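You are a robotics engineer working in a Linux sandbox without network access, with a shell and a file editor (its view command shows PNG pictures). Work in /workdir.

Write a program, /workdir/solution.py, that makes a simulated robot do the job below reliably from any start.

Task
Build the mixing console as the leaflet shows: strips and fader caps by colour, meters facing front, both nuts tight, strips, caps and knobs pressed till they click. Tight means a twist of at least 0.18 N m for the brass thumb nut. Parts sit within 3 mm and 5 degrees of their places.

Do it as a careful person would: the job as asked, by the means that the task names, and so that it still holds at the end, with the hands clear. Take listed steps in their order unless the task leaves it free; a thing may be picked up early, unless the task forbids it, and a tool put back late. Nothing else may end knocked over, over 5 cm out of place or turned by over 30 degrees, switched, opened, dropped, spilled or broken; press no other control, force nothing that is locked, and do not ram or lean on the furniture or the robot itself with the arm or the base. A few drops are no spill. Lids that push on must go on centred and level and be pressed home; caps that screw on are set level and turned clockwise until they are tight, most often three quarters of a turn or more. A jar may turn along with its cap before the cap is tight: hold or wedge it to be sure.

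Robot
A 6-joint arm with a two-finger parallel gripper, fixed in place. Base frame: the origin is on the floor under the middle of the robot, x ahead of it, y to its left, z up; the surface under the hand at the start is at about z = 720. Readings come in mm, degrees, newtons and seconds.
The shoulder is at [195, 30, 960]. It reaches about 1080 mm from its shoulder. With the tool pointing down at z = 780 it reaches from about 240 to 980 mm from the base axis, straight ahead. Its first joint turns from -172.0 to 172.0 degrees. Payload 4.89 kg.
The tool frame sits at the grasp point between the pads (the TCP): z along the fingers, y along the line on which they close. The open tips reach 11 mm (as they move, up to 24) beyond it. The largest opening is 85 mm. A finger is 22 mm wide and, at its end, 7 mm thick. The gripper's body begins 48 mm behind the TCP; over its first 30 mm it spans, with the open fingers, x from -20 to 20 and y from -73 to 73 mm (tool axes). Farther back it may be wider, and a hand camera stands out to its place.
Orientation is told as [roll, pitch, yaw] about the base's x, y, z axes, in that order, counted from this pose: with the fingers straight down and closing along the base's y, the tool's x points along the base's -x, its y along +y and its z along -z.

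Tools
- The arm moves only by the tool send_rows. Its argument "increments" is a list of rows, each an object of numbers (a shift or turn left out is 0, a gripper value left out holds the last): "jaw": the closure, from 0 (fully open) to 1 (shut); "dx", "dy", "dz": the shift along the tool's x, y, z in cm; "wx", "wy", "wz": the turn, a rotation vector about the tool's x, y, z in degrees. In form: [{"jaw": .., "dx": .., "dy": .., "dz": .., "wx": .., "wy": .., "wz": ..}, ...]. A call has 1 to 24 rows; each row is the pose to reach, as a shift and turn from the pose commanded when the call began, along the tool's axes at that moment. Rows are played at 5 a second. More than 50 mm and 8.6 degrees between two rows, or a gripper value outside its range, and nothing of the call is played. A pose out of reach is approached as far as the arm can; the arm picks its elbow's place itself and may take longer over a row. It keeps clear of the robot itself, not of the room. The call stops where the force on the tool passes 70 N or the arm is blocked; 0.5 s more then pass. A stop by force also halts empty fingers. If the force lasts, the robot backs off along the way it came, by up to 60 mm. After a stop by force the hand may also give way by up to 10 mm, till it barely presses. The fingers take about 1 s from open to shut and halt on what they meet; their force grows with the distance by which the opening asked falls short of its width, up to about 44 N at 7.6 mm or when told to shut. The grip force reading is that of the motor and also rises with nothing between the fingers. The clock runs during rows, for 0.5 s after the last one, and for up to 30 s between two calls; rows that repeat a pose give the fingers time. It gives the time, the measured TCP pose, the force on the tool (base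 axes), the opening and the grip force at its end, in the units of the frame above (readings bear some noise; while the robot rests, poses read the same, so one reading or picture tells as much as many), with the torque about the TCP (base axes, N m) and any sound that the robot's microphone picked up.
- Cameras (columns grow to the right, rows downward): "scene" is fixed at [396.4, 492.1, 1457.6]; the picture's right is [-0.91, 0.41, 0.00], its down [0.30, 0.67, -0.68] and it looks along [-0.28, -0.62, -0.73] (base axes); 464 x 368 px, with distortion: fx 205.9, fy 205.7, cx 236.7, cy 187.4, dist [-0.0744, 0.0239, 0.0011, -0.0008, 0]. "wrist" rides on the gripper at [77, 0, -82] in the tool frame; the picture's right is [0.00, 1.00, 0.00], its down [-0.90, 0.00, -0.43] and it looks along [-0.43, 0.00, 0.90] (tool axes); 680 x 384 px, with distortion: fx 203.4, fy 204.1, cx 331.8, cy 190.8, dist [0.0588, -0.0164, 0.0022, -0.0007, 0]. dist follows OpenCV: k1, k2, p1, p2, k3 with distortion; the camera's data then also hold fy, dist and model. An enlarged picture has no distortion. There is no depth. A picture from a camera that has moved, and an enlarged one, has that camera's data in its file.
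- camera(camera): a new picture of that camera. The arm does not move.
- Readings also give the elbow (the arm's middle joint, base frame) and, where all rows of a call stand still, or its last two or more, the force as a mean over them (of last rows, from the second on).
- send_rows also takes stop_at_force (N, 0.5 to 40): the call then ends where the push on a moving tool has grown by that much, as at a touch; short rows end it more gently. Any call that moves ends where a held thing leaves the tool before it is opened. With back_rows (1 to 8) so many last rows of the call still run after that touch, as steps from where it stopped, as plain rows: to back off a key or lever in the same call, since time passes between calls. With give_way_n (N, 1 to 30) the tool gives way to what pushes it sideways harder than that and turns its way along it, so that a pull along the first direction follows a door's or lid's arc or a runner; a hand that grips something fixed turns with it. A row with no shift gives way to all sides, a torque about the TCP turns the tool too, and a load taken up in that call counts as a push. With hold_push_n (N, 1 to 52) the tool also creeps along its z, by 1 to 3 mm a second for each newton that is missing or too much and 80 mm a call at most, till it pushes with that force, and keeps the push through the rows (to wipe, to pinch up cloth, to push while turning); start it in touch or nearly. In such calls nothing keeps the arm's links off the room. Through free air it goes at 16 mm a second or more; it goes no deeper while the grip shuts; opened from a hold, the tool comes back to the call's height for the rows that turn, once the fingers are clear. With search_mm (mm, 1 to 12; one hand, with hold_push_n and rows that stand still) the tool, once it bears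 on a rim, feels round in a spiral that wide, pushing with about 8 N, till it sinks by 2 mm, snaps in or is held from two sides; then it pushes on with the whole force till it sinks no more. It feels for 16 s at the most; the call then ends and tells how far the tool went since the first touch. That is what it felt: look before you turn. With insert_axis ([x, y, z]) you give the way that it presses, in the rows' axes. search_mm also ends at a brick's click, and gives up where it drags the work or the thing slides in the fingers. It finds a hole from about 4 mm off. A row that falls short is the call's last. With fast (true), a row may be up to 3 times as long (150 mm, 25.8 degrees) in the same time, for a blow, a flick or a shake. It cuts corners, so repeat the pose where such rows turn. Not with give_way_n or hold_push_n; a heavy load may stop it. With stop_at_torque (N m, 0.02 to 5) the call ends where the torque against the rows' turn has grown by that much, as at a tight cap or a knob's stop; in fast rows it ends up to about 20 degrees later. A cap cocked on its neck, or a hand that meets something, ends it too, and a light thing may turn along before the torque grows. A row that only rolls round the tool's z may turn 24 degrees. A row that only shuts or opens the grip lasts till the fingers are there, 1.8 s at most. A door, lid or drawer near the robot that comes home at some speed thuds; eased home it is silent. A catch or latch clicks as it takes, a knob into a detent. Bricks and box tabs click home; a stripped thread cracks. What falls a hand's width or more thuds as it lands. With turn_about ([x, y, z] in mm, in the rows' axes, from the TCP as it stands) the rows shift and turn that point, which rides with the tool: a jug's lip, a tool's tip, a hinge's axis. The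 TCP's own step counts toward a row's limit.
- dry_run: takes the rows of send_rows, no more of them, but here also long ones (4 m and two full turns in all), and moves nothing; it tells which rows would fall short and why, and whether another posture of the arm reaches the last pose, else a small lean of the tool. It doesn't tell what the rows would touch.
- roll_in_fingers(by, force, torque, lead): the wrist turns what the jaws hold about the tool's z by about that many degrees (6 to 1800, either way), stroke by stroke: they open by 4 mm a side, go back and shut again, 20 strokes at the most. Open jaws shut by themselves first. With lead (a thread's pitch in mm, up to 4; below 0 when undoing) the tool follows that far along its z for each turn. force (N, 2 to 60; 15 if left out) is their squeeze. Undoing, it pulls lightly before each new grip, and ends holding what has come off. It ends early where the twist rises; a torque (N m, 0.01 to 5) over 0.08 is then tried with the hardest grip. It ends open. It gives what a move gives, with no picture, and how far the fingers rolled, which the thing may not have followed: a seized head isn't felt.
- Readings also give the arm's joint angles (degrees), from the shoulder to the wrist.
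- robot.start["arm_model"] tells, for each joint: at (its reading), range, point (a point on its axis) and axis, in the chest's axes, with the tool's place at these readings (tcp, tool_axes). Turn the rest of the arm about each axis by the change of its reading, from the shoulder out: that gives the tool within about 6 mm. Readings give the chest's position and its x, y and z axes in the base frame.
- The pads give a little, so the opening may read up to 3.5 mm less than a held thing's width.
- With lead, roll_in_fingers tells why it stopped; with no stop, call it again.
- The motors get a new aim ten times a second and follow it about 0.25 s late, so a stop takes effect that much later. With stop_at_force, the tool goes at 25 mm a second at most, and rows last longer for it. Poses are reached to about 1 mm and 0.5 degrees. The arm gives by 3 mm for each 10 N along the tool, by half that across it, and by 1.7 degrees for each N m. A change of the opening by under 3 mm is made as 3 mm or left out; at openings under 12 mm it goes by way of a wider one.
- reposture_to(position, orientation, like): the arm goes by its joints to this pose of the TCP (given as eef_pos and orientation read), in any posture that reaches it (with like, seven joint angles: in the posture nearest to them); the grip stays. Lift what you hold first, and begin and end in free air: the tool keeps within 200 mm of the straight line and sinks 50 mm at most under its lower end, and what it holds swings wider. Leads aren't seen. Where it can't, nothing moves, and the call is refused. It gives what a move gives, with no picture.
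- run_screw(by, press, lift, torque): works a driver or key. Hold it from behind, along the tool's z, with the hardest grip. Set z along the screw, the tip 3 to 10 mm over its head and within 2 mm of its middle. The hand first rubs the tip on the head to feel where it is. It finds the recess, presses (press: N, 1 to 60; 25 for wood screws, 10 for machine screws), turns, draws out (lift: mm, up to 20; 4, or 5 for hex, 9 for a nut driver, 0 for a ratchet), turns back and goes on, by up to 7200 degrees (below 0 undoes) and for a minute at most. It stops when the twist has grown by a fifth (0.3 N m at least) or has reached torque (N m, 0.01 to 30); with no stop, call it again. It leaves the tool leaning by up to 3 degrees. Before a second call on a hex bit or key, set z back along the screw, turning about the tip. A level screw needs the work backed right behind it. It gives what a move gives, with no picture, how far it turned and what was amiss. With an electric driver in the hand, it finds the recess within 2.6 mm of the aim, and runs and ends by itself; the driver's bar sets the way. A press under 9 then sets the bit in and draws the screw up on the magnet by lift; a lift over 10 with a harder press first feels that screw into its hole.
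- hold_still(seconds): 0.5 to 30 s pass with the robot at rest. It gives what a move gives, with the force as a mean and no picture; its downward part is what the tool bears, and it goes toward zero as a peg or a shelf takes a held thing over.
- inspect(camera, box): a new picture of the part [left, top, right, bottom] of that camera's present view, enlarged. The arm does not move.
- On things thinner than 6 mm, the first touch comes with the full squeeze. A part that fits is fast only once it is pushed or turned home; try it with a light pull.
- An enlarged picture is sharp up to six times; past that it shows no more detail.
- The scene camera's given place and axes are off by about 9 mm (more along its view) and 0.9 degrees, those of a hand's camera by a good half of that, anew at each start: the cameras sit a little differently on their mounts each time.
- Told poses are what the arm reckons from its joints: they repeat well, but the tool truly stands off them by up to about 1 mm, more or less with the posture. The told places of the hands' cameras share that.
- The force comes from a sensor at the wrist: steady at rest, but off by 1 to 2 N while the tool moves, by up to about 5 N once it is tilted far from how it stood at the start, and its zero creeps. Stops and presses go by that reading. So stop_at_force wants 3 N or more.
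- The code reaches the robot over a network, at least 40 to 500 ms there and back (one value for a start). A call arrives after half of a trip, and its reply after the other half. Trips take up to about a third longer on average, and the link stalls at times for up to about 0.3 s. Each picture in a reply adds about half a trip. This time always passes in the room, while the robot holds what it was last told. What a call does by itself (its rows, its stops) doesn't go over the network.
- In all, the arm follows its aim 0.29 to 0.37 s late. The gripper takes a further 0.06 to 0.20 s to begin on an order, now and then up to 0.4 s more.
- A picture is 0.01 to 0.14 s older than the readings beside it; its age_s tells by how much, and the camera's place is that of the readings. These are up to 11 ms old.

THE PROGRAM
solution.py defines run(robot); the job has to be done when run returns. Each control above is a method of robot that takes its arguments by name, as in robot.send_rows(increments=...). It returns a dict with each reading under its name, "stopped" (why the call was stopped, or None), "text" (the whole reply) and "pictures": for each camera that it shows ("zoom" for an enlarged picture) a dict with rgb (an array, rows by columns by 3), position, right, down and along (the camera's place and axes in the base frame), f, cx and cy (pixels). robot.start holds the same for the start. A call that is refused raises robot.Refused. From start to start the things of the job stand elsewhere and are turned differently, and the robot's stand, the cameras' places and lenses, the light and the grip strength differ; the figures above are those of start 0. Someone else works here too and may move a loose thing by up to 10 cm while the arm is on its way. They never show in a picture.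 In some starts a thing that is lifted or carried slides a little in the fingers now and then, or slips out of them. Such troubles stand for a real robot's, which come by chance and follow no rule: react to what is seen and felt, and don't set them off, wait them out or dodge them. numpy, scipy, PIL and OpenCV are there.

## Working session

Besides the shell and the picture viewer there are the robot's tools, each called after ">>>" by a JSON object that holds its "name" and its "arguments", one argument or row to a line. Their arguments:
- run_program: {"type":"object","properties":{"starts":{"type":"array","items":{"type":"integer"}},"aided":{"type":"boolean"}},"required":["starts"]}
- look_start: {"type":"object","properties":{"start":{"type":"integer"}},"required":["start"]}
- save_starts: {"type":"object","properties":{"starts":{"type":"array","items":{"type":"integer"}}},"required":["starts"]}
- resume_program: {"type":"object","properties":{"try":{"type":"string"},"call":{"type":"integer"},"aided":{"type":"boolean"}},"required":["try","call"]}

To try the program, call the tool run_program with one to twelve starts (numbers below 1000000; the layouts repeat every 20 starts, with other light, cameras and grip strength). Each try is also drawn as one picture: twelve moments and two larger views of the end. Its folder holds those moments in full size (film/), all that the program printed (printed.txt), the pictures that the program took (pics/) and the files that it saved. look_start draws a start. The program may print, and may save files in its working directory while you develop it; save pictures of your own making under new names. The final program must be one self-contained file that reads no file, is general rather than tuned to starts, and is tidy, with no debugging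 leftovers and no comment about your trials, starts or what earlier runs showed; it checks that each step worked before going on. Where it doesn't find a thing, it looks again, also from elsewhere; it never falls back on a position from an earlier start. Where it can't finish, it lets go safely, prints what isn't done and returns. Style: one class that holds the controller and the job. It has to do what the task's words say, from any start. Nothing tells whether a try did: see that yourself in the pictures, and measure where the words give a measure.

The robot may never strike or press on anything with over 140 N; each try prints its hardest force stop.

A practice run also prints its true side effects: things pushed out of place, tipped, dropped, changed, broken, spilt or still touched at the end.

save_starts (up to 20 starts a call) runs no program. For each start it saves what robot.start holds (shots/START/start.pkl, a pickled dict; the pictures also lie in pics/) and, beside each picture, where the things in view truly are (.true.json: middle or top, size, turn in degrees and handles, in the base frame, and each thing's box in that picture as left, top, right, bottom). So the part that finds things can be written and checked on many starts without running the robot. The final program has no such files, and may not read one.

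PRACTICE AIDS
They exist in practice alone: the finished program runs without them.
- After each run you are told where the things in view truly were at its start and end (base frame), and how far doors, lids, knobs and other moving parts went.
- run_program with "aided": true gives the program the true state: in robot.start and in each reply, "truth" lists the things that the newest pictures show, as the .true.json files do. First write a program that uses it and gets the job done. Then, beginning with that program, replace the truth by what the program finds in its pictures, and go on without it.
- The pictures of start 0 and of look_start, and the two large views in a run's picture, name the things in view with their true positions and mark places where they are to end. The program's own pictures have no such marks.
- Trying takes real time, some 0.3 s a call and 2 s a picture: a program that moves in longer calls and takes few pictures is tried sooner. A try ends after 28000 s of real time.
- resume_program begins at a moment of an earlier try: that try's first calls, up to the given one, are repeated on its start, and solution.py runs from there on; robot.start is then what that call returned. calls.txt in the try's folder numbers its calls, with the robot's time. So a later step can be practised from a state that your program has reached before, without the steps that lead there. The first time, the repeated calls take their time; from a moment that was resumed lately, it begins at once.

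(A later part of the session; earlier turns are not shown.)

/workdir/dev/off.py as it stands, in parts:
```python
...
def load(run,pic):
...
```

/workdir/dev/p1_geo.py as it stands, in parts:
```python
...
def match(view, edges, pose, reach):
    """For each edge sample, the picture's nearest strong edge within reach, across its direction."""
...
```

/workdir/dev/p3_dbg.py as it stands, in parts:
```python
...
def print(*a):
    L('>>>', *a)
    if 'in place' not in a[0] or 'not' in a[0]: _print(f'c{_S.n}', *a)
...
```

```bash
cd /workdir; cat > dev/rec.sh <<'E'
grep -E ">>>|LOOK|RIGHT|TRUE" runs/$1*/log.txt | grep -v "left out" | awk -v a=${2:-0} -v b=${3:-99999} '{match($0,/ c[0-9]+\]/); n=substr($0,RSTART+2,RLENGTH-3)+0; if(n>=a&&n<=b) print}' | sed 's/np.float64//g; s/^\[ *[0-9.]* //' | cut -c1-${4:-200}
E
bash dev/rec.sh 021_start47 40 | grep -v TRUE; echo; bash dev/rec.sh 021_start48 40 | grep -v TRUE
```

```text
c62] >>> yellow strip: in place
c73] >>> blue strip: TEST DROP wild
c87] LOOK blue strip [481. -63. 761.] 70 [(0.9, (1.62), [480.82, -65.57, 748.52, -0.04, 0.01, -2.38], 0)]
c98] LOOK blue strip [488. -66. 771.] 15 [(0.91, (1.66), [480.87, -65.58, 748.44, 0.01, 0.07, -2.35], 0)]
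c98] RIGHT blue strip lean 0 w2.5 open+10 cost 47/47 pickslant 0 placeslant 0 lean-> 0 drop 0.0 at [483. -29. 749.] tcp [-30.   6.  56.]
c122] LOOK blue strip [490. -30. 761.] 70 [(0.89, (1.72), [482.68, -29.66, 748.71, 0.22, 0.06, -0.37], 0)]
c133] LOOK blue strip [490. -30. 771.] 15 [(0.86, (1.56), [482.71, -29.56, 748.77, 0.17, 0.1, -0.41], 0)]
c139] >>> blue strip: it slipped out of the fingers
c154] LOOK blue strip [490. -30. 761.] 70 [(0.87, (1.67), [481.23, -27.3, 748.39, 0.29, 0.1, -0.26], 0)]
c165] LOOK blue strip [488. -27. 770.] 15 [(0.9, (1.67), [481.36, -27.48, 748.58, -0.0, 0.09, -0.31], 0)]
c180] >>> blue strip: in place
c196] >>> red strip: in place
c214] >>> white strip: in place
c225] >>> green strip: TEST DROP wild
c239] LOOK green strip [ 479. -186.  795.] 70 [(0.78, (0.72), [453.46, -201.03, 797.3, 90.17, 2.15, -3.36], 90)]
c249] LOOK green strip [ 460. -223.  797.] 15 [(0.71, (0.63), [453.54, -200.79, 797.64, 89.98, 1.99, -3.28], 90), (0.31, (-0.25), [451.93, -196.4, 822.0, 97.42, -42.65, 29.06], 106)]
c249] RIGHT green strip lean 90 w2.5 open+10 cost 75/75 pickslant 5 placeslant 56 lean-> 29 drop -28.0 at [ 331. -242.  727.] tcp [-30.  23.  45.]
c274] LOOK green strip [ 320. -249.  733.] 70 [(0.81, (1.12), [328.67, -242.57, 720.85, 0.03, -0.11, -92.66], 0)]
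c284] LOOK green strip [ 328. -250.  743.] 15 [(0.92, (1.39), [328.67, -242.46, 720.65, 0.06, 0.03, -92.68], 0)]
c301] >>> green strip: in place
c321] >>> meter bridge: in place
c339] >>> right nut: in place
c350] >>> left nut: TEST DROP
c364] LOOK left nut [ 552. -148.  795.] 70 [(0.7, (0.43), [548.23, -128.42, 812.69, -125.45, 40.4, 15.95], 132), (0.69, (0.43), [548.2, -128.43, 812.74, -106.03, -78.58, -38.64], 132)]
c374] LOOK left nut [ 548. -123.  808.] 15 [(0.75, (0.51), [548.17, -128.31, 812.58, -130.62, 19.95, 6.69], 132)]
c374] RIGHT left nut lean 132 w28.0 open+10 cost 51/51 pickslant 48 placeslant 56 lean-> 29 drop 0.0 at [553. -28. 752.] tcp [ -0. -21.  11.]
c401] LOOK left nut [549. -30. 761.] 70 [(0.92, (0.72), [552.54, -28.11, 748.61, -0.5, -0.11, -3.16], 1)]
c420] LOOK left nut [553. -28. 756.] 15 [(0.86, (0.64), [552.32, -28.1, 748.82, 0.09, 0.77, -1.26], 1)]
c437] >>> left nut: in place
c455] >>> yellow fader cap: in place
c471] >>> blue fader cap: in place
c482] >>> red fader cap: TEST DROP wild
c496] LOOK red fader cap [ 410. -382.  761.] 70 [(0.73, (0.72), [403.07, -380.97, 755.57, 90.34, -1.08, 173.14], 90)]
c515] LOOK red fader cap [ 404. -375.  756.] 15 [(0.76, (0.73), [403.13, -380.89, 755.91, 92.7, -2.76, 173.49], 93)]
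c515] RIGHT red fader cap lean 93 w22.0 open+10 cost 43/43 pickslant 8 placeslant 56 lean-> 29 drop -24.3 at [ 317. -391.  728.] tcp [ 0. 23.  7.]
c544] LOOK red fader cap [ 320. -389.  733.] 70 [(0.8, (1.5), [314.27, -392.66, 720.69, -0.87, 0.47, 120.57], 1)]
c563] LOOK red fader cap [ 314. -393.  727.] 15 [(0.79, (1.44), [313.91, -392.51, 720.65, -0.34, 1.2, -59.55], 1)]
c579] >>> red fader cap: in place
c595] >>> white fader cap: in place
c611] >>> green fader cap: in place
c629] >>> knob of the blue strip: in place
c645] >>> knob of the yellow strip: in place
c661] >>> knob of the red strip: in place
c684] >>> knob of the green strip: in place
c688] >>> the console is built

c54] >>> yellow strip: in place
c70] >>> blue strip: in place
c86] >>> red strip: in place
c97] >>> white strip: TEST DROP wild
c111] LOOK white strip [474.  10. 760.] 70 [(0.86, (1.64), [474.06, 3.66, 747.83, 0.4, -0.1, 2.3], 0)]
c122] LOOK white strip [481.   4. 769.] 15 [(0.87, (1.65), [474.05, 3.34, 748.28, -0.03, 0.05, 2.31], 0)]
c138] >>> white strip: in place
c149] >>> green strip: TEST DROP wild
c163] LOOK green strip [ 477. -207.  794.] 70 [(0.89, (1.64), [472.23, -204.67, 793.24, 0.32, -0.03, 2.27], 0)]
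c173] LOOK green strip [ 479. -205.  815.] 15 [(0.91, (1.73), [472.23, -204.82, 793.37, 0.16, -0.05, 2.25], 0)]
c189] >>> green strip: in place
c202] >>> meter bridge: TEST DROP wild
c219] LOOK meter bridge [ 533. -292.  794.] 70 [(0.63, (0.62), [536.56, -282.21, 802.25, 0.13, -27.4, 0.13], 27), (0.29, (-0.29), [615.83, -288.52, 834.69, -0.02, -98.07, -0.0], 98)]
c229] LOOK meter bridge [ 527. -282.  821.] 15 [(0.63, (0.61), [536.56, -282.08, 802.68, 0.13, -27.52, 0.13], 28)]
c229] RIGHT meter bridge lean 28 w30.0 open+10 cost 37/37 pickslant 28 placeslant 0 lean-> 0 drop -0.0 at [510. -80. 748.] tcp [ 1. -6. 32.]
c253] LOOK meter bridge [510. -81. 760.] 70 [(0.74, (0.88), [509.96, -80.36, 748.49, 0.03, 0.13, -89.89], 0)]
c264] LOOK meter bridge [510. -80. 769.] 15 [(0.72, (0.81), [509.97, -80.27, 748.79, 0.04, 0.12, -89.88], 0)]
c281] >>> meter bridge: in place
c293] >>> left nut: TEST DROP
c307] LOOK left nut [ 535. -377.  794.] 70 [(0.88, (0.65), [539.66, -365.04, 792.83, -0.39, -0.35, -2.21], 1)]
c318] LOOK left nut [ 540. -365.  800.] 15 [(0.89, (0.67), [539.55, -365.05, 793.17, 0.18, -0.2, -7.99], 0)]
c335] >>> left nut: in place
c346] >>> right nut: TEST DROP wild
c361] LOOK right nut [ 547. -429.  760.] 70 [(0.93, (0.74), [531.26, -439.52, 748.35, -0.19, -0.69, 8.37], 1)]
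c380] LOOK right nut [ 531. -440.  755.] 15 [(0.82, (0.59), [531.1, -439.48, 748.75, -0.48, -0.03, -1.7], 0)]
c397] >>> right nut: in place
c415] >>> yellow fader cap: in place
c426] >>> blue fader cap: TEST DROP
c440] LOOK blue fader cap [ 424. -392.  794.] 70 [(0.73, (1.25), [429.99, -381.09, 789.62, 60.54, 1.19, -0.39], 61)]
c451] LOOK blue fader cap [ 430. -387.  793.] 15 [(0.73, (1.04), [430.34, -380.98, 788.82, 56.76, -0.08, 0.2], 57)]
c451] RIGHT blue fader cap lean 57 w22.0 open+10 cost 25/25 pickslant 2 placeslant 56 lean-> 1 drop -0.0 at [ 530. -440.  748.] tcp [ 0. 13. 25.]
c465] >>> blue fader cap: the arm fell short (out of reach)
c476] LOOK blue fader cap [ 530. -441.  760.] 70 [(0.8, (1.16), [530.05, -440.16, 748.61, -0.03, 1.41, -149.98], 1)]
c495] LOOK blue fader cap [ 530. -440.  755.] 15 [(0.73, (1.19), [529.42, -440.1, 748.86, 2.07, 0.84, 29.92], 2)]
c511] >>> blue fader cap: in place
c527] >>> red fader cap: in place
c543] >>> white fader cap: in place
c559] >>> green fader cap: in place
c577] >>> knob of the blue strip: in place
c593] >>> knob of the yellow strip: in place
c609] >>> knob of the red strip: in place
c621] >>> knob of the green strip: TEST DROP wild
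c637] LOOK knob of the green strip [ 501. -494.  760.] 70 [(0.82, (0.93), [496.83, -494.78, 748.48, 1.03, 0.56, 3.67], 1)]
c656] LOOK knob of the green strip [ 497. -495.  756.] 15 [(0.85, (1.0), [496.87, -494.76, 748.84, 0.76, 0.03, -0.94], 1)]
c676] >>> knob of the green strip: in place
c680] >>> the console is built
```

```bash
cd /workdir; bash dev/rec.sh 021_start49 40 900 | grep -v "TRUE.*\(lead\|shirt\)" | awk '!/TRUE/ || /knob/' | cut -c1-190 | head -70
```

```text
c50] >>> yellow strip: TEST DROP wild
c64] LOOK yellow strip [582. -84. 794.] 70 [(0.75, (1.22), [577.35, -93.32, 782.41, 0.13, -0.11, 1.1], 0)]
c75] LOOK yellow strip [584. -93. 804.] 15 [(0.91, (1.72), [577.26, -93.35, 782.5, 0.0, -0.03, 1.1], 0)]
c90] >>> yellow strip: in place
c106] >>> blue strip: in place
c122] >>> red strip: in place
c137] >>> white strip: it slipped out of the fingers
c151] LOOK white strip [572.  30. 760.] 70 [(0.63, (0.58), [565.22, 15.94, 761.71, -83.1, -0.02, -5.75], 83)]
c162] LOOK white strip [574.  36. 764.] 15 [(0.65, (0.7), [565.22, 15.94, 762.07, -83.0, 0.05, -5.71], 83)]
c162] RIGHT white strip lean 83 w2.5 open+10 cost 60/60 pickslant 28 placeslant 56 lean-> 1 drop -0.0 at [576.  42. 748.] tcp [-30. -12.  55.]
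c188] LOOK white strip [570.  38. 760.] 70 [(0.72, (1.08), [576.36, 41.42, 748.56, 0.35, 0.0, -151.1], 0)]
c199] LOOK white strip [570.  38. 770.] 15 [(0.81, (1.38), [576.2, 41.4, 748.65, 0.34, -0.03, -151.05], 0)]
c216] >>> white strip: in place
c233] >>> green strip: in place
c253] >>> meter bridge: in place
c272] >>> left nut: in place
c283] >>> right nut: TEST DROP wild
c298] LOOK right nut [ 616. -397.  760.] 70 [(0.9, (0.69), [617.3, -389.86, 748.96, -0.31, -0.02, 7.26], 0)]
c317] LOOK right nut [ 617. -390.  756.] 15 [(0.91, (0.7), [617.22, -389.78, 749.1, -0.29, -0.04, 8.67], 0)]
c337] >>> right nut: it does not get tight
c351] LOOK right nut [ 618. -390.  760.] 70 [(0.18, (-0.28), [577.99, -354.87, 770.56, 86.77, 36.89, -9.98], 94), (0.17, (-0.34), [575.43, -462.18, 768.11, -90.48, 0.14, -17.34], 90)]
c361] LOOK right nut [ 589. -371.  773.] 70 [(0.29, (-0.12), [638.14, -311.36, 797.41, -68.75, -13.49, -8.83], 70), (0.23, (-0.12), [523.95, -312.44, 797.28, -71.08, 5.37, 3.5], 71)]
c371] LOOK right nut [ 689. -371.  760.] 70 [(0.36, (-0.06), [659.43, -310.93, 795.16, 66.5, 11.81, 169.61], 68), (0.32, (-0.09), [660.23, -311.05, 795.09, -67.95, 5.68, 5.15], 68)]
c381] LOOK right nut [ 589. -471.  773.] 70 [(0.17, (-0.24), [513.8, -408.38, 766.39, 7.58, 72.57, 12.87], 73), (0.14, (-0.26), [523.52, -536.4, 763.34, 72.88, -15.3, 1.52], 74)]
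c391] LOOK right nut [ 689. -471.  760.] 70 [(0.01, (-0.21), [743.04, -490.51, 727.34, -0.79, 67.97, 1.63], 68), (0.0, (-0.21), [743.26, -466.54, 726.31, -20.22, 69.04, -14.11], 72)]
c401] LOOK right nut [ 589. -271.  794.] 70 [(0.75, (0.5), [650.24, -278.38, 793.01, -0.9, -0.86, 4.42], 1)]
c411] LOOK right nut [ 650. -278.  800.] 15 [(0.94, (0.74), [650.0, -278.04, 793.16, 0.05, 0.26, -4.69], 0)]
c421] >>> right nut: in place
c439] >>> yellow fader cap: in place
c450] >>> blue fader cap: TEST DROP wild
c464] LOOK blue fader cap [ 542. -241.  794.] 70 [(0.76, (1.41), [531.44, -259.05, 801.08, -0.86, 39.85, 139.95], 40)]
c474] LOOK blue fader cap [ 528. -256.  806.] 15 [(0.83, (1.68), [531.4, -259.01, 801.1, -1.25, 40.21, 139.65], 40)]
c474] RIGHT blue fader cap lean 40 w14.0 open+10 cost 20/20 pickslant 40 placeslant 0 lean-> 0 drop -28.0 at [ 419. -261.  720.] tcp [-2. -0. 27.]
c501] LOOK blue fader cap [ 420. -261.  732.] 70 [(0.79, (1.4), [419.38, -261.08, 720.8, -0.28, 0.38, -60.87], 0)]
c520] LOOK blue fader cap [ 419. -261.  727.] 15 [(0.8, (1.5), [419.35, -260.94, 720.78, 0.49, -0.73, 119.45], 1)]
c537] >>> blue fader cap: in place
c548] >>> red fader cap: TEST DROP wild
c563] LOOK red fader cap [ 516. -370.  760.] 70 [(0.63, (0.17), [472.38, -405.41, 730.4, 8.99, 79.17, -92.82], 80), (0.45, (0.1), [476.12, -414.88, 736.49, -93.1, 4.44, 83.76], 93)]
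c582] LOOK red fader cap [ 471. -412.  732.] 15 [(0.86, (0.67), [476.63, -410.16, 732.03, -1.57, 90.67, 168.25], 91)]
c582] RIGHT red fader cap lean 91 w14.0 open+10 cost 40/48 pickslant 31 placeslant 56 lean-> 4 drop -28.0 at [ 420. -401.  721.] tcp [-16.   0.  29.]
c610] LOOK red fader cap [ 419. -401.  732.] 70 [(0.77, (1.25), [418.22, -401.14, 720.46, 0.95, 0.49, 179.16], 1)]
c629] LOOK red fader cap [ 418. -401.  727.] 15 [(0.86, (1.5), [418.09, -400.98, 720.94, -0.01, 0.16, -0.65], 0)]
c645] >>> red fader cap: in place
c661] >>> white fader cap: in place
c677] >>> green fader cap: in place
c686] TRUE gain knob [575.0, -360.0, 755.0] yaw -15.0 tilt 0 [748.0, 763.0]
c686] >>> knob of the blue strip: it slipped out of the fingers
c701] LOOK knob of the blue strip [ 575. -361.  760.] 70 [(0.87, (1.05), [574.55, -361.16, 748.36, 0.69, 0.02, 4.56], 1)]
c720] LOOK knob of the blue strip [ 575. -361.  756.] 15 [(0.93, (1.19), [574.56, -361.19, 748.97, 0.26, -0.2, 11.55], 0)]
c731] TRUE gain knob [575.0, -361.0, 785.0] yaw -14.0 tilt 0 [777.0, 792.0]
c732] TRUE gain knob [605.0, -217.0, 829.0] yaw 1.0 tilt 0 [821.0, 836.0]
c734] TRUE gain knob [606.0, -216.0, 818.0] yaw 2.0 tilt 0 [810.0, 825.0]
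c735] TRUE gain knob [606.0, -216.0, 804.0] yaw 2.0 tilt 0 [797.0, 812.0]
c740] >>> knob of the blue strip: in place
c747] TRUE gain knob [575.0, -410.0, 763.0] yaw 50.0 tilt 0 [756.0, 771.0]
c748] TRUE gain knob [606.0, -124.0, 828.0] yaw 0.0 tilt 0 [820.0, 835.0]
c750] TRUE gain knob [605.0, -125.0, 817.0] yaw 0.0 tilt 0 [810.0, 825.0]
c751] TRUE gain knob [605.0, -125.0, 812.0] yaw 0.0 tilt 0 [805.0, 820.0]
c752] TRUE gain knob [605.0, -124.0, 825.0] yaw 0.0 tilt 0 [817.0, 832.0]
c757] TRUE gain knob [607.0, -124.0, 804.0] yaw 0.0 tilt 1 [796.0, 812.0]
c762] >>> knob of the yellow strip: in place
c769] TRUE gain knob [575.0, -460.0, 764.0] yaw 100.0 tilt 0 [757.0, 772.0]
c770] TRUE gain knob [606.0, -182.0, 837.0] yaw 30.0 tilt 34 [826.0, 848.0]
c771] TRUE gain knob [593.0, -192.0, 799.0] yaw 115.0 tilt 119 [786.0, 813.0]
c773] >>> knob of the red strip: TEST DROP wild
c787] LOOK knob of the red strip [ 610. -177.  794.] 70 [(0.78, (0.36), [588.32, -188.11, 803.28, -94.93, 70.42, -97.88], 118), (0.39, (0.02), [543.86, -237.06, 826.5, -121.4, 15.23, 5.82], 
c797] LOOK knob of the red strip [ 593. -193.  800.] 15 [(0.79, (0.37), [588.45, -188.02, 803.7, 91.24, -74.15, 83.83], 118), (0.79, (0.37), [588.45, -188.02, 803.7, 91.24, -74.15, 83.83], 1
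c797] RIGHT knob of the red strip lean 118 w16.0 open+6 cost 73/84 pickslant 49 placeslant 48 lean-> 27 drop 11.8 at [ 587. -344.  764.] tcp [ 6. 22.  0.]
c805] TRUE gain knob [593.0, -192.0, 827.0] yaw 116.0 tilt 119 [814.0, 841.0]
c806] TRUE gain knob [596.0, -319.0, 812.0] yaw -140.0 tilt 43 [800.0, 824.0]
```

```bash
cd /workdir; bash dev/rec.sh 021_start52 40 2000 | grep -v "TRUE.*\(lead\|shirt\)" | awk '!/TRUE/ || /green ch/ || /red fader/' | cut -c1-170
```

```text
c49] >>> yellow strip: TEST DROP wild
c63] LOOK yellow strip [695.  18. 794.] 70 [(0.76, (0.8), [696.39, 29.07, 761.26, -82.83, 0.39, -8.14], 83)]
c74] LOOK yellow strip [707.  50. 764.] 15 [(0.72, (0.88), [696.62, 28.86, 761.2, -82.86, 0.27, -8.27], 83)]
c74] RIGHT yellow strip lean 83 w2.5 open+10 cost 63/63 pickslant 23 placeslant 56 lean-> 4 drop -28.0 at [518.  97. 721.] tcp [-30. -16.  53.]
c100] LOOK yellow strip [521.  89. 732.] 70 [(0.85, (1.61), [519.36, 96.83, 720.07, 0.06, 0.16, -89.41], 0)]
c111] LOOK yellow strip [519.  90. 742.] 15 [(0.84, (1.54), [519.31, 96.9, 720.22, -0.11, 0.11, -89.42], 0)]
c127] >>> yellow strip: in place
c143] >>> blue strip: in place
c154] >>> red strip: TEST DROP wild
c169] LOOK red strip [669. 113. 760.] 70 [(0.86, (1.66), [670.94, 134.14, 747.85, 0.29, 0.06, 3.59], 0)]
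c180] LOOK red strip [678. 134. 770.] 15 [(0.85, (1.58), [670.95, 134.0, 747.9, 0.27, 0.01, 3.51], 0)]
c195] >>> red strip: in place
c213] >>> white strip: in place
c220] TRUE green channel strip [687.0, 266.0, 779.0] yaw 0.0 tilt 0 [757.0, 801.0]
c221] TRUE green channel strip [673.0, -62.0, 853.0] yaw 2.0 tilt 38 [821.0, 886.0]
c222] TRUE green channel strip [664.0, -47.0, 806.0] yaw -179.0 tilt 121 [780.0, 831.0]
c224] >>> green strip: TEST DROP wild
c238] LOOK green strip [670. -77. 794.] 70 [(0.64, (0.36), [657.02, -66.51, 816.41, -119.31, -1.64, -0.74], 119), (0.64, (0.35), [657.03, -66.52, 816.42, -119.33, -1.63, 
c248] LOOK green strip [664. -47. 806.] 15 [(0.58, (0.27), [656.71, -66.68, 816.43, -118.98, -1.68, -0.83], 119), (0.58, (0.27), [656.71, -66.68, 816.43, -118.98, -1.68, 
c248] RIGHT green strip lean 119 w31.0 open+10 cost 93/93 pickslant 29 placeslant 0 lean-> 90 drop 0.0 at [643.  48. 764.] tcp [ -0. -21.  16.]
c255] TRUE green channel strip [664.0, -47.0, 833.0] yaw -179.0 tilt 120 [807.0, 858.0]
c256] TRUE green channel strip [650.0, 71.0, 796.0] yaw -78.0 tilt 90 [779.0, 812.0]
c257] TRUE green channel strip [650.0, 70.0, 772.0] yaw -91.0 tilt 90 [755.0, 788.0]
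c258] TRUE green channel strip [650.0, 71.0, 764.0] yaw -2.0 tilt 90 [748.0, 780.0]
c259] TRUE green channel strip [650.0, 69.0, 764.0] yaw 0.0 tilt 83 [746.0, 783.0]
c273] LOOK green strip [650.  70. 760.] 70 [(0.68, (0.75), [642.93, 46.68, 761.39, -82.57, 0.38, 0.32], 83), (0.24, (-0.19), [713.45, 42.83, 805.45, 94.01, -0.43, 0.21], 
c284] LOOK green strip [650.  69. 764.] 15 [(0.73, (0.82), [643.14, 46.56, 761.37, -82.85, 0.2, 0.24], 83)]
c284] RIGHT green strip lean 83 w2.5 open+10 cost 61/61 pickslant 43 placeslant 40 lean-> 0 drop 0.0 at [643.  70. 748.] tcp [-30.  -7.  58.]
c285] TRUE green channel strip [718.0, 68.0, 764.0] yaw 0.0 tilt 83 [746.0, 783.0]
c287] >>> green strip: it is no longer there
c301] LOOK green strip [650.  68. 760.] 70 [(0.69, (0.77), [710.83, 45.81, 761.1, -82.62, 0.19, 0.19], 83), (0.14, (-0.37), [716.14, 15.82, 789.89, 111.59, -51.22, -151.7
c311] LOOK green strip [718.  68. 764.] 15 [(0.72, (0.85), [711.1, 45.7, 761.03, -82.52, 0.22, 0.17], 83)]
c311] RIGHT green strip lean 83 w2.5 open+10 cost 61/61 pickslant 43 placeslant 40 lean-> 0 drop 0.0 at [703.  70. 748.] tcp [-30.  -7.  58.]
c318] TRUE green channel strip [717.0, 68.0, 779.0] yaw 5.0 tilt 83 [759.0, 798.0]
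c319] TRUE green channel strip [709.0, 71.0, 780.0] yaw 0.0 tilt 1 [757.0, 803.0]
c320] TRUE green channel strip [709.0, 71.0, 777.0] yaw 0.0 tilt 1 [755.0, 800.0]
c321] TRUE green channel strip [709.0, 71.0, 770.0] yaw 0.0 tilt 0 [748.0, 792.0]
c337] LOOK green strip [709.  70. 760.] 70 [(0.81, (1.46), [701.67, 71.5, 747.66, 0.12, 0.19, 0.21], 0)]
c348] LOOK green strip [709.  71. 770.] 15 [(0.81, (1.43), [701.91, 71.52, 747.93, 0.13, 0.05, 0.1], 0)]
c354] TRUE green channel strip [709.0, 73.0, 798.0] yaw 0.0 tilt 0 [776.0, 820.0]
c355] TRUE green channel strip [672.0, -120.0, 836.0] yaw 0.0 tilt 0 [814.0, 858.0]
c356] TRUE green channel strip [672.0, -120.0, 818.0] yaw 0.0 tilt 0 [796.0, 840.0]
c358] TRUE green channel strip [672.0, -120.0, 807.0] yaw 0.0 tilt 0 [785.0, 829.0]
c359] TRUE green channel strip [673.0, -120.0, 785.0] yaw 0.0 tilt 0 [763.0, 807.0]
c364] >>> green strip: in place
c384] >>> meter bridge: in place
c396] >>> right nut: TEST DROP wild
c410] LOOK right nut [ 746. -295.  760.] 70 [(0.83, (0.56), [758.48, -273.29, 761.5, -81.82, 38.05, -5.55], 90)]
c429] LOOK right nut [ 762. -267.  761.] 15 [(0.65, (0.36), [758.32, -273.25, 761.98, -74.51, 51.75, 2.98], 91), (0.41, (0.01), [758.22, -258.88, 799.75, -71.07, -18.87, 
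c429] RIGHT right nut lean 91 w14.0 open+10 cost 60/73 pickslant 25 placeslant 40 lean-> 50 drop 0.0 at [ 747. -314.  755.] tcp [  7. -28.   7.]
c456] LOOK right nut [ 751. -310.  760.] 70 [(0.93, (0.74), [744.92, -316.45, 748.22, -0.14, 0.59, -6.07], 1)]
c475] LOOK right nut [ 745. -316.  755.] 15 [(0.74, (0.46), [745.1, -316.12, 748.07, 0.42, 0.06, 7.9], 0)]
c492] >>> right nut: in place
c511] >>> left nut: in place
c524] >>> yellow fader cap: TEST DROP wild
c538] LOOK yellow fader cap [ 657. -100.  794.] 70 [(0.71, (0.75), [650.5, -52.33, 804.77, 87.33, 123.04, -49.95], 151)]
c548] LOOK yellow fader cap [651. -55. 799.] 15 [(0.71, (0.75), [656.63, -59.03, 800.98, -94.68, 44.65, 87.25], 105)]
c548] RIGHT yellow fader cap lean 105 w22.0 open+3 cost 65/73 pickslant 32 placeslant 56 lean-> 29 drop 7.8 at [653.  71. 759.] tcp [ -0. -28.  -1.]
c573] LOOK yellow fader cap [650.  70. 760.] 70 [(0.83, (0.89), [644.15, 66.19, 761.03, 110.01, -141.45, -134.39], 179)]
c592] LOOK yellow fader cap [644.  66. 755.] 15 [(0.81, (0.86), [644.2, 66.14, 760.76, -38.36, 175.28, -83.68], 179)]
c592] RIGHT yellow fader cap lean 179 w22.0 open+10 cost 95/95 pickslant 55 placeslant 32 lean-> 93 drop 0.0 at [643.  70. 756.] tcp [  0.  19. -12.]
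c619] LOOK yellow fader cap [649.  70. 760.] 70 [(0.75, (1.15), [643.14, 70.06, 754.9, 90.11, 0.55, 91.53], 90)]
c638] LOOK yellow fader cap [650.  70. 755.] 15 [(0.64, (0.78), [643.32, 70.15, 754.89, 89.32, 1.09, 90.59], 89)]
c638] RIGHT yellow fader cap lean 89 w22.0 open+10 cost 34/34 pickslant 29 placeslant 48 lean-> 12 drop 0.0 at [648.  70. 749.] tcp [ 0. 20. 21.]
c665] LOOK yellow fader cap [650.  70. 760.] 70 [(0.83, (1.61), [649.87, 70.29, 747.9, 0.17, -0.21, -86.21], 0)]
c684] LOOK yellow fader cap [650.  70. 754.] 15 [(0.66, (1.01), [649.92, 70.23, 748.22, -0.47, 0.63, 93.2], 1)]
c701] >>> yellow fader cap: in place
c712] >>> blue fader cap: TEST DROP wild
c726] LOOK blue fader cap [ 629. -201.  794.] 70 [(0.76, (0.93), [651.96, -186.56, 805.4, 97.12, 128.95, 125.17], 161)]
c737] LOOK blue fader cap [ 652. -184.  799.] 15 [(0.69, (0.71), [652.45, -186.7, 805.48, 104.14, 119.44, 134.04], 158)]
c737] RIGHT blue fader cap lean 158 w14.0 open+10 cost 95/95 pickslant 41 placeslant 40 lean-> 85 drop 0.0 at [ 725. -293.  759.] tcp [-18.   0. -11.]
c762] LOOK blue fader cap [ 730. -290.  760.] 70 [(0.8, (0.95), [725.66, -292.03, 759.09, -0.82, 90.45, 26.95], 90)]
c781] LOOK blue fader cap [ 731. -289.  759.] 15 [(0.73, (0.7), [725.61, -291.72, 759.25, -0.67, 90.23, 24.17], 90)]
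c781] RIGHT blue fader cap lean 90 w14.0 open+10 cost 38/38 pickslant 10 placeslant 56 lean-> 24 drop 0.0 at [ 728. -291.  752.] tcp [-26.   0.  11.]
c809] LOOK blue fader cap [ 731. -290.  760.] 70 [(0.8, (1.35), [728.49, -291.64, 747.95, 0.99, -0.37, -152.89], 1)]
c828] LOOK blue fader cap [ 728. -292.  754.] 15 [(0.71, (0.99), [727.82, -291.36, 748.32, -0.22, 1.73, 27.44], 2)]
c845] >>> blue fader cap: in place
c852] TRUE red fader cap [615.0, -404.0, 764.0] yaw -12.0 tilt 1 [758.0, 771.0]
c853] TRUE red fader cap [613.0, -169.0, 846.0] yaw 7.0 tilt 53 [832.0, 861.0]
c854] TRUE red fader cap [345.0, -206.0, 733.0] yaw 173.0 tilt 112 [720.0, 746.0]
c855] TRUE red fader cap [358.0, -208.0, 726.0] yaw 173.0 tilt 180 [720.0, 733.0]
c856] >>> red fader cap: TEST DROP wild
c870] LOOK red fader cap [ 600. -166.  794.] 70 [(0.53, (-1.79), [636.78, -154.37, 794.09, -46.89, 0.34, -179.84], 47), (0.43, (-1.91), [601.71, -175.03, 781.1, -2.45, 32
c880] LOOK red fader cap [ 590. -120.  794.] 70 [(0.37, (-0.0), [639.77, -63.85, 818.96, 85.29, 0.62, 179.09], 85), (0.38, (-0.04), [626.33, -44.52, 788.58, 100.01, -3.82
c890] LOOK red fader cap [ 590. -220.  794.] 70 [(0.49, (-1.76), [636.03, -184.23, 802.2, 89.45, 5.11, 176.66], 90), (0.5, (-1.86), [619.02, -182.08, 788.94, 101.71, -1.4
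c900] LOOK red fader cap [ 690. -120.  794.] 70 [(0.42, (0.05), [628.37, -44.66, 795.84, 78.75, 80.32, -51.44], 112), (0.36, (-0.04), [669.12, -56.37, 789.15, 8.02, 71.56
c910] LOOK red fader cap [628. -51. 793.] 15 [(0.41, (-0.02), [635.81, -50.39, 819.42, 32.72, 90.54, -74.12], 96), (0.35, (-0.14), [623.25, -37.34, 804.34, 69.65, 66.91, 
c920] LOOK red fader cap [ 690. -220.  794.] 70 [(0.29, (-0.27), [703.65, -208.75, 803.52, 146.34, 8.72, 173.56], 147), (0.49, (-1.84), [621.52, -165.92, 798.35, 0.98, 12
c932] LOOK red fader cap [ 490. -120.  732.] 70 [(0.03, (-2.55), [547.38, -190.0, 740.36, 102.24, -48.31, 128.78], 113), (0.04, (-2.56), [555.63, -186.03, 743.99, 114.95,
c944] LOOK red fader cap [ 490. -220.  732.] 70 [(0.07, (-2.67), [547.79, -272.71, 748.13, 157.48, 14.97, 77.7], 158), (0.03, (-2.78), [541.47, -216.25, 744.45, 157.73, -
c954] LOOK red fader cap [590. -20. 794.] 70 [(0.45, (0.1), [594.52, -33.1, 788.99, 102.55, -4.15, 93.9], 103), (0.37, (-0.12), [628.84, -55.51, 798.38, 114.31, 2.5, 178.
c967] LOOK red fader cap [601. -33. 788.] 15 [(0.41, (-0.0), [594.63, -32.03, 789.03, -102.3, 5.79, -85.83], 102), (0.41, (-0.0), [594.63, -32.03, 789.03, -102.3, 5.79, -
c977] LOOK red fader cap [ 590. -320.  760.] 70 [(0.2, (-2.24), [618.46, -255.98, 798.52, 9.16, 107.45, -82.12], 108), (0.2, (-2.24), [618.46, -255.98, 798.52, 9.16, 107.
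c987] LOOK red fader cap [690. -20. 794.] 70 [(0.34, (-0.14), [627.19, -15.46, 813.96, -26.35, 126.86, -108.83], 130), (0.26, (-0.32), [651.43, -9.71, 811.27, 62.12, 93.5
c997] LOOK red fader cap [ 690. -320.  773.] 70 [(0.38, (-2.05), [750.79, -258.62, 805.47, 4.03, 66.78, 91.89], 67), (0.39, (-2.07), [675.88, -304.11, 773.15, 2.75, 90.43
c1009] LOOK red fader cap [490. -20. 732.] 70 [(0.0, (-2.35), [414.06, 52.74, 742.48, 70.46, -119.63, 144.93], 139), (0.02, (-2.42), [558.02, -84.83, 732.47, 70.25, 71.31
c1021] LOOK red fader cap [ 490. -320.  732.] 70 [(0.06, (-2.7), [554.1, -358.19, 734.04, 33.65, 93.64, -60.28], 100), (0.04, (-2.75), [554.39, -341.03, 731.64, 167.04, -
c1031] LOOK red fader cap [ 790. -120.  760.] 70 [(0.37, (-0.05), [765.94, -48.59, 849.73, -42.37, -121.82, 121.69], 129), (0.57, (-1.72), [718.02, -89.33, 831.18, 2.18, 
c1041] LOOK red fader cap [ 790. -220.  760.] 70 [(0.33, (-0.06), [717.15, -189.4, 827.07, -8.39, 94.3, -7.51], 95), (0.26, (-0.14), [739.57, -177.56, 840.67, 15.81, 110.
c1052] LOOK red fader cap [ 390. -120.  732.] 70 [(0.26, (-0.39), [361.07, -189.33, 726.89, -21.3, -46.81, 105.04], 51), (0.26, (-0.39), [361.07, -189.33, 726.89, -21.3, 
c1063] LOOK red fader cap [ 390. -220.  732.] 70 [(0.84, (0.77), [357.98, -207.76, 733.01, 125.87, -126.53, 82.93], 178)]
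c1079] LOOK red fader cap [ 358. -208.  727.] 15 [(0.81, (0.68), [358.11, -207.54, 733.52, -173.75, -39.02, 146.02], 178)]
c1079] RIGHT red fader cap lean 178 w22.0 open+10 cost 95/95 pickslant 53 placeslant 40 lean-> 85 drop -27.6 at [ 440. -204.  727.] tcp [ -0. -20. -10.]
c1088] TRUE red fader cap [359.0, -207.0, 738.0] yaw 173.0 tilt 180 [731.0, 744.0]
c1089] TRUE red fader cap [440.0, -211.0, 738.0] yaw -4.0 tilt 85 [731.0, 746.0]
c1091] TRUE red fader cap [440.0, -211.0, 728.0] yaw -3.0 tilt 85 [720.0, 735.0]
c1108] LOOK red fader cap [ 440. -211.  732.] 70 [(0.83, (1.0), [439.7, -205.13, 726.79, 87.39, -0.69, 0.51], 87)]
c1127] LOOK red fader cap [ 440. -212.  727.] 15 [(0.82, (0.99), [439.94, -204.99, 727.14, 88.82, 0.26, -1.78], 89)]
c1127] RIGHT red fader cap lean 89 w22.0 open+10 cost 33/33 pickslant 29 placeslant 56 lean-> 4 drop -28.0 at [ 440. -210.  720.] tcp [ 0. 21. 23.]
c1134] TRUE red fader cap [440.0, -211.0, 727.0] yaw -77.0 tilt 90 [720.0, 734.0]
c1135] TRUE red fader cap [440.0, -211.0, 737.0] yaw -75.0 tilt 90 [729.0, 744.0]
c1136] TRUE red fader cap [439.0, -211.0, 738.0] yaw 27.0 tilt 12 [730.0, 746.0]
c1136] >>> red fader cap: the arm fell short (out of reach)
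c1137] TRUE red fader cap [426.0, -188.0, 761.0] yaw 27.0 tilt 12 [753.0, 769.0]
c1138] TRUE red fader cap [429.0, -192.0, 754.0] yaw 28.0 tilt 11 [746.0, 762.0]
c1138] >>> red fader cap: the arm fell short (out of reach)
c1139] TRUE red fader cap [423.0, -181.0, 764.0] yaw 28.0 tilt 11 [756.0, 772.0]
c1140] TRUE red fader cap [426.0, -184.0, 759.0] yaw 28.0 tilt 11 [751.0, 767.0]
c1140] >>> red fader cap: the arm fell short (out of reach)
c1142] >>> red fader cap: the arm fell short (out of reach)
c1142] >>> stopped: the red fader cap was tried too often
c1143] >>> not done: red fader cap, green fader cap, white fader cap, knob of the red strip, knob of the yellow strip, knob of the green strip, knob of the blue strip
```

```bash
cd /workdir; cat > dev/seg.sh <<'E'
awk -v a=$2 -v b=$3 '{match($0,/ c[0-9]+\]/); n=substr($0,RSTART+2,RLENGTH-3)+0; if(n>=a&&n<=b) print}' runs/$1*/log.txt | sed 's/np.float64//g; s/^\[ *[0-9.]* //; s/send_rows//' | cut -c1-${4:-260}
E
bash dev/seg.sh 021_start52 1128 1139 420| grep -v TRUE; echo; bash dev/seg.sh 021_start48 458 466 420 | grep -v TRUE; echo;  bash dev/seg.sh 021_start49 326 338 330| grep -v TRUE; echo; bash dev/rec.sh 021_start49 805 830 150
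```

```text
c1128]      [440.3, -194.1, 858.1] [0.0, -20.1, 87.7] F [-0.3, 0.4, -0.7] g 85.2 
c1129]      [439.2, -240.4, 857.9] [-0.1, -29.0, 88.3] F [-0.1, 0.9, -0.9] g 31.7 
c1130]      [439.3, -239.7, 770.2] [0.4, -28.8, 88.2] F [0.4, 1.1, 0.2] g 31.7 
c1131]    inspect pic 366 [275, 181, 389, 245]
c1132]     {'stop_at_force': 6} [439.0, -235.6, 766.5] [-0.3, -27.8, 89.0] F [0.0, 0.2, -0.9] g 31.7 
c1133]     {'stop_at_force': 5} [439.3, -226.5, 748.3] [-0.3, -27.8, 89.0] F [0.3, 0.8, -0.3] g 31.7 
c1134]      [439.3, -226.6, 748.5] [-0.3, -27.8, 89.0] F [0.4, 0.5, -0.3] g 22.1 
c1135]      [439.4, -226.4, 757.9] [-0.3, -27.8, 89.0] F [-0.1, 1.0, -1.0] g 22.1 
c1135]       landed True [ 0.4   0.34 -0.65] [-0.06 -0.36  0.07]
c1136]      [430.4, -195.6, 757.1] [0.5, 50.0, 118.2] F [0.3, 0.5, 1.7] g 22.1 out of reach, approached as far as the arm can: row 16 (row 16: the arm would meet the robot's body; short by 4.0 mm and 7.0 degrees)
c1136] >>> red fader cap: the arm fell short (out of reach)
c1137]      [418.1, -172.5, 779.8] [0.5, 49.9, 118.2] F [0.4, 0.6, 0.8] g 22.1 
c1138]      [420.2, -176.4, 772.5] [0.4, 51.0, 118.7] F [0.6, 0.7, 1.1] g 22.1 out of reach, approached as far as the arm can: row 1 (row 1: the arm would meet the robot's body; short by 15.0 mm and 2.0 degrees)
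c1138] >>> red fader cap: the arm fell short (out of reach)
c1139]      [414.1, -165.1, 782.3] [0.4, 51.0, 118.7] F [0.7, 0.8, 0.5] g 22.1 out of reach, approached as far as the arm can: row 2 (row 2: the arm would meet the robot's body; short by 7.0 mm and 0.0 degrees)

c458]      [430.2, -394.6, 833.2] [-0.2, -0.4, 89.9] F [-0.1, 0.0, 0.2] g 22.1 
c458]       landed True [ 0.19 -0.37 -0.18] [0.15 0.03 0.27]
c459]      [511.2, -438.4, 821.7] [0.3, 42.9, -25.3] F [-0.1, -0.1, -0.5] g 22.1 
c460]      [536.2, -452.3, 782.7] [-0.2, 55.9, -60.2] F [0.5, -0.1, -0.2] g 22.1 
c460]       landed True [-0.1  -0.32  0.15] [ 0.1  -0.1   0.07]
c461]     {'stop_at_force': 8} [536.5, -452.2, 781.1] [-0.2, 55.9, -60.2] F [0.9, 0.0, -0.1] g 22.1 
c461]       landed True [ 0.2  -0.22 -0.37] [ 0.1  -0.1   0.07]
c462]     {'stop_at_force': 4} [536.2, -452.1, 773.1] [-0.1, 55.9, -60.1] F [0.5, 0.4, 1.7] g 22.1 
c462]       landed True [-0.1  -0.12  0.63] [ 0.08 -0.1   0.01]
c463]      [536.3, -451.9, 772.1] [-0.1, 55.9, -60.1] F [0.8, -0.4, -0.2] g 28.3 
c464]      [552.8, -479.2, 793.9] [-0.1, 55.8, -60.1] F [0.4, 0.6, -0.3] g 28.3 out of reach, approached as far as the arm can: row 4 (row 4: joint 3 at its end (1 is at the shoulder); short by 10.0 mm and 0.0 degrees)
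c465]      [550.8, -477.9, 825.9] [-0.1, 55.7, -60.1] F [1.1, 0.0, -1.1] g 28.3 out of reach, approached as far as the arm can: row 2 (row 2: joint 3 at its end (1 is at the shoulder); short by 32.0 mm and 0.0 degrees)
c465] >>> blue fader cap: the arm fell short (out of reach)
c466]      [550.7, -477.9, 826.0] [-0.1, 55.7, -60.1] F [1.2, 0.2, -0.7] g 28.3 out of reach, approached as far as the arm can: row 1 (row 1: joint 3 at its end (1 is at the shoulder); short by 11.0 mm and 0.0 degrees)

c326]    inspect pic 105 [184, 143, 478, 310]
c326] HELD right nut [-0.01 -0.45  0.  ] [ 0.12 -0.2   2.58] [0.83, 0.92, 0.91, 0.91, 0.92, 0.91, 0.91, 0.34, 0.34, 0.34, 0.92, 0.92, 0.3, 0.92, 0.92, 0.92, 0.3, 0.31, 0.29]
c326] see_frame [579.82, -170.45, 748.79, 0.0, 0.0, 0.15] [0.69, 0.69, 0.69, 0.39, 0.7, 0.51]
c326] PLACE right nut frame [579.82, -170.45, 748.79, 0.0, 0.0, 0.15] seat [649.7, -278.27, 792.19, 0.0, 0.0, 0.15] nominal [649.7, -278.27, 792.19, 0.0, 0.0, 0.15] [0.69, 0.69, 0.69, 0.39, 0.7, 0.51]
c327]      [649.8, -278.3, 853.3] [-0.1, 0.6, 0.1] F [-0.3, -0.5, 0.7] g 26.7 
c327]       landed True [ 0.07 -0.23 -0.66] [0.09 0.15 0.05]
c328]    inspect pic 106 [188, 144, 474, 306]
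c328] HELD right nut [0.01 0.02 0.  ] [-0.19  0.11  0.01] [0.94]
c328] see_frame [579.6, -170.46, 748.9, 0.0, 0.0, 0.17] [0.69, 0.69, 0.69, 0.37, 0.68, 0.68]
c328] PLACE right nut frame [579.6, -170.46, 748.9, 0.0, 0.0, 0.17] seat [649.52, -278.25, 792.3, 0.0, 0.0, 0.17] nominal [649.52, -278.25, 792.3, 0.0, 0.0, 0.17] [0.69, 0.69, 0.69, 0.37, 0.68, 0.68]
c329]      [649.8, -278.0, 843.2] [-0.1, 0.6, 0.1] F [-0.9, -1.0, 1.4] g 26.7 
c329]       landed True [0.44 0.16 0.13] [0.1  0.17 0.08]
c330]     {'stop_at_force': 4} [649.8, -278.0, 830.5] [-0.1, 0.6, 0.1] F [-0.4, -0.4, 1.8] g 26.7 stopped in row 11: the force on the tool changed by as much as was asked; the commanded pose now lies on the row's line, as far along as the tool got
c330]       landed False [0.44 0.16 7.43] [0.1  0.17 0.08]
c330] ENTER right nut True (False,) height 6.43 off [-0.39  0.16 -6.43  0.1   0.17  0.08]
c331]     {'hold_push_n': 6} [649.8, -278.0, 830.4] [-0.1, 0.6, 0.1] F [-1.2, 0.2, 6.6] g 26.7 
c331] pressed (6,) height 6.33 off [-0.39  0.16 -6.33  0.1   0.17  0.08]
c332]    roll_in_fingers {'by': 1800, 'force': 15, 'torque': 0.25, 'lead': 1.0} [649.2, -278.3, 828.3] [-0.8, -1.1, 169.9] F [-0.4, -0.2, 1.0] g 41.2 fingers rolled: 1090.0 | strokes: 7
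c333]    roll_in_fingers {'by': 1800, 'force': 15, 'torque': 0.25, 'lead': 1.0} [649.7, -278.6, 826.9] [-1.0, -0.8, 169.7] F [-0.8, -0.7, 0.9] g 41.2 fingers rolled: 900.0 | strokes: 6
c334]    roll_in_fingers {'by': 1800, 'force': 15, 'torque': 0.25, 'lead': 1.0} [648.2, -279.7, 831.4] [1.4, 1.3, -26.1] F [-0.8, -0.6, 0.8] g 0.0 fingers rolled: 181.0 | strokes: 3 | stopped: the grip shut on nothing
c335]    roll_in_fingers {'by': 1800, 'force': 15, 'torque': 0.25, 'lead': 1.0} [648.2, -279.7, 831.4] [1.4, 1.3, -26.1] F [-0.6, -0.7, 0.4] g 0.0 fingers rolled: 0.0 | strokes: 0 | stopped: the jaws are shut, and hold nothing
c336]    roll_in_fingers {'by': 1800, 'force': 15, 'torque': 0.25, 'lead': 1.0} [648.2, -279.7, 831.4] [1.4, 1.3, -26.1] F [-0.6, -0.8, 0.5] g 0.0 fingers rolled: 0.0 | strokes: 0 | stopped: the jaws are shut, and hold nothing
c337]    roll_in_fingers {'by': 1800, 'force': 15, 'torque': 0.25, 'lead': 1.0} [648.2, -279.7, 831.4] [1.4, 1.3, -26.1] F [-0.5, -0.7, 0.5] g 0.0 fingers rolled: 0.0 | strokes: 0 | stopped: the jaws are shut, and hold nothing
c337] >>> right nut: it does not get tight
c338]      [648.2, -279.7, 831.4] [1.4, 1.3, -26.1] F [-0.5, -0.9, 0.1] g 31.9 

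c805] TRUE gain knob [593.0, -192.0, 827.0] yaw 116.0 tilt 119 [814.0, 841.0]
c806] TRUE gain knob [596.0, -319.0, 812.0] yaw -140.0 tilt 43 [800.0, 824.0]
c807] TRUE gain knob [591.0, -340.0, 783.0] yaw -124.0 tilt 28 [772.0, 794.0]
c808] TRUE gain knob [591.0, -339.0, 778.0] yaw -124.0 tilt 28 [767.0, 789.0]
c809] TRUE gain knob [591.0, -340.0, 769.0] yaw -124.0 tilt 28 [758.0, 780.0]
c810] TRUE gain knob [597.0, -334.0, 756.0] yaw -136.0 tilt 90 [746.0, 766.0]
c824] LOOK knob of the red strip [ 589. -341.  760.] 70 [(0.42, (0.0), [553.64, -281.57, 817.5, -107.98, 12.23, 5.17], 109), (0.34, (-0.03), [643.65, 
```

```bash
cd /workdir; python3 - <<'E'
import pickle
for s in (0,2,5):
    st=pickle.load(open(f'shots/{s}/start.pkl','rb')); print(s,st['chest position'],st['joint angles'])
print(st['arm_model'])
E
cat dev/x_probe.py | head -40; grep -n "dry_run" -r runs/*/log.txt runs/*/printed.txt 2>/dev/null | head -5; ls runs/018_start36
```

```text
0 [0.0, 0.1, 960.0] [-77.6, 4.3, 0.0, 94.6, 98.8, 90.0, -77.6]
2 [-0.1, 0.1, 959.8] [-17.0, 4.5, 0.0, 103.9, 108.4, 90.0, -17.0]
5 [-0.0, -0.1, 960.0] [-93.8, 11.1, 0.0, 94.2, 105.3, 90.0, -93.8]
{'at': [-93.83, 11.1, 0.0, 94.17, 105.31, 90.0, -93.84], 'range': [[-170.0, 170.0], [-95.0, 112.0], [0.0, 0.0], [2.0, 164.0], [-66.0, 273.0], [-170.0, 170.0], [-175.0, 175.0]], 'point': [[60.0, 0.0, 0.0], [197.7, -9.2, 0.0], [197.7, -9.2, 0.0], [61.5, -82.1, 417.0], [36.2, -459.5, 313.8], [162.9, -467.9, 313.8], [156.2, -567.8, 213.9]], 'axis': [[0.0, 0.0, 1.0], [0.9978, -0.0669, 0.0], [0.0, 0.0, 0.0], [0.9978, -0.0669, 0.0], [-0.9978, 0.0669, 0.0], [0.0669, 0.9978, -0.0006], [0.0, -0.0006, -1.0]], 'slides': [False, False, False, False, False, False, False], 'tcp': [156.2, -567.9, 71.8], 'tool_axes': [[-1.0, -0.0001, 0.0], [-0.0001,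 1.0, -0.0006], [0.0, -0.0006, -1.0]]}

def _work(s):
    at = put(s.frame, (-185, -150, 0))
    for name, gap, tilt in (('camdown', 14, turn(y=48)), ('camdown', 14, turn(y=62)), ('camdown+roll', 14, turn(y=42, x=42)), ('roll', 5, turn(x=62)), ('roll', 40, turn(x=62)), ('camup', 14, turn(y=-62))):
        hand = tilt @ DOWN
        back = -hand[:3, 2]
        hand = shift(*at) @ turn(z=90 - np.degrees(np.arctan2(back[1], back[0]))) @ hand
        if not s.reaches(hand): hand = shift(*at) @ turn(z=180) @ shift(*-at) @ hand
        cam = put(hand, s.mount[:3, 3]) - hand[:3, 3]
        z = s.safe_heights([hand], gap, 25)[0]
        try:
            s.travel(at_height(hand, z), gap)
            ok = s.move(at_height(hand, z - 55), 2, touch=4)
            P = s.bulk(s.tool, s.gap); i = P[:, 2].argmin()
            _print(name, gap, 'cam dz', cam[2].round(), 'touched', not ok, 'model low', (P[i, 2] - TABLE).round(1), put(inv(s.tool), P[i]).round(), 'tips', (put(s.tool, hand_model(gap).skin[:900])[:, 2].min() - TABLE).round(1), s.arm_at(s.tool).wrist.round())
            s.move(at_height(s.aim, z + 30), 15)
        except RuntimeError as e: _print(name, e)
    s.travel(shift(*at) @ shift(z=200) @ DOWN)
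_B.work = _work
calls.txt
film
film.png
log.txt
pics
printed.txt
solution.py
v001.pkl
v002.pkl
v003.pkl
v004.pkl
v005.pkl
v006.pkl
v007.pkl
v008.pkl
v009.pkl
v010.pkl
v011.pkl
v012.pkl
v013.pkl
v014.pkl
v015.pkl
v016.pkl
v017.pkl
v018.pkl
v019.pkl
v020.pkl
v021.pkl
v022.pkl
v023.pkl
v024.pkl
v025.pkl
v026.pkl
v027.pkl
v028.pkl
```

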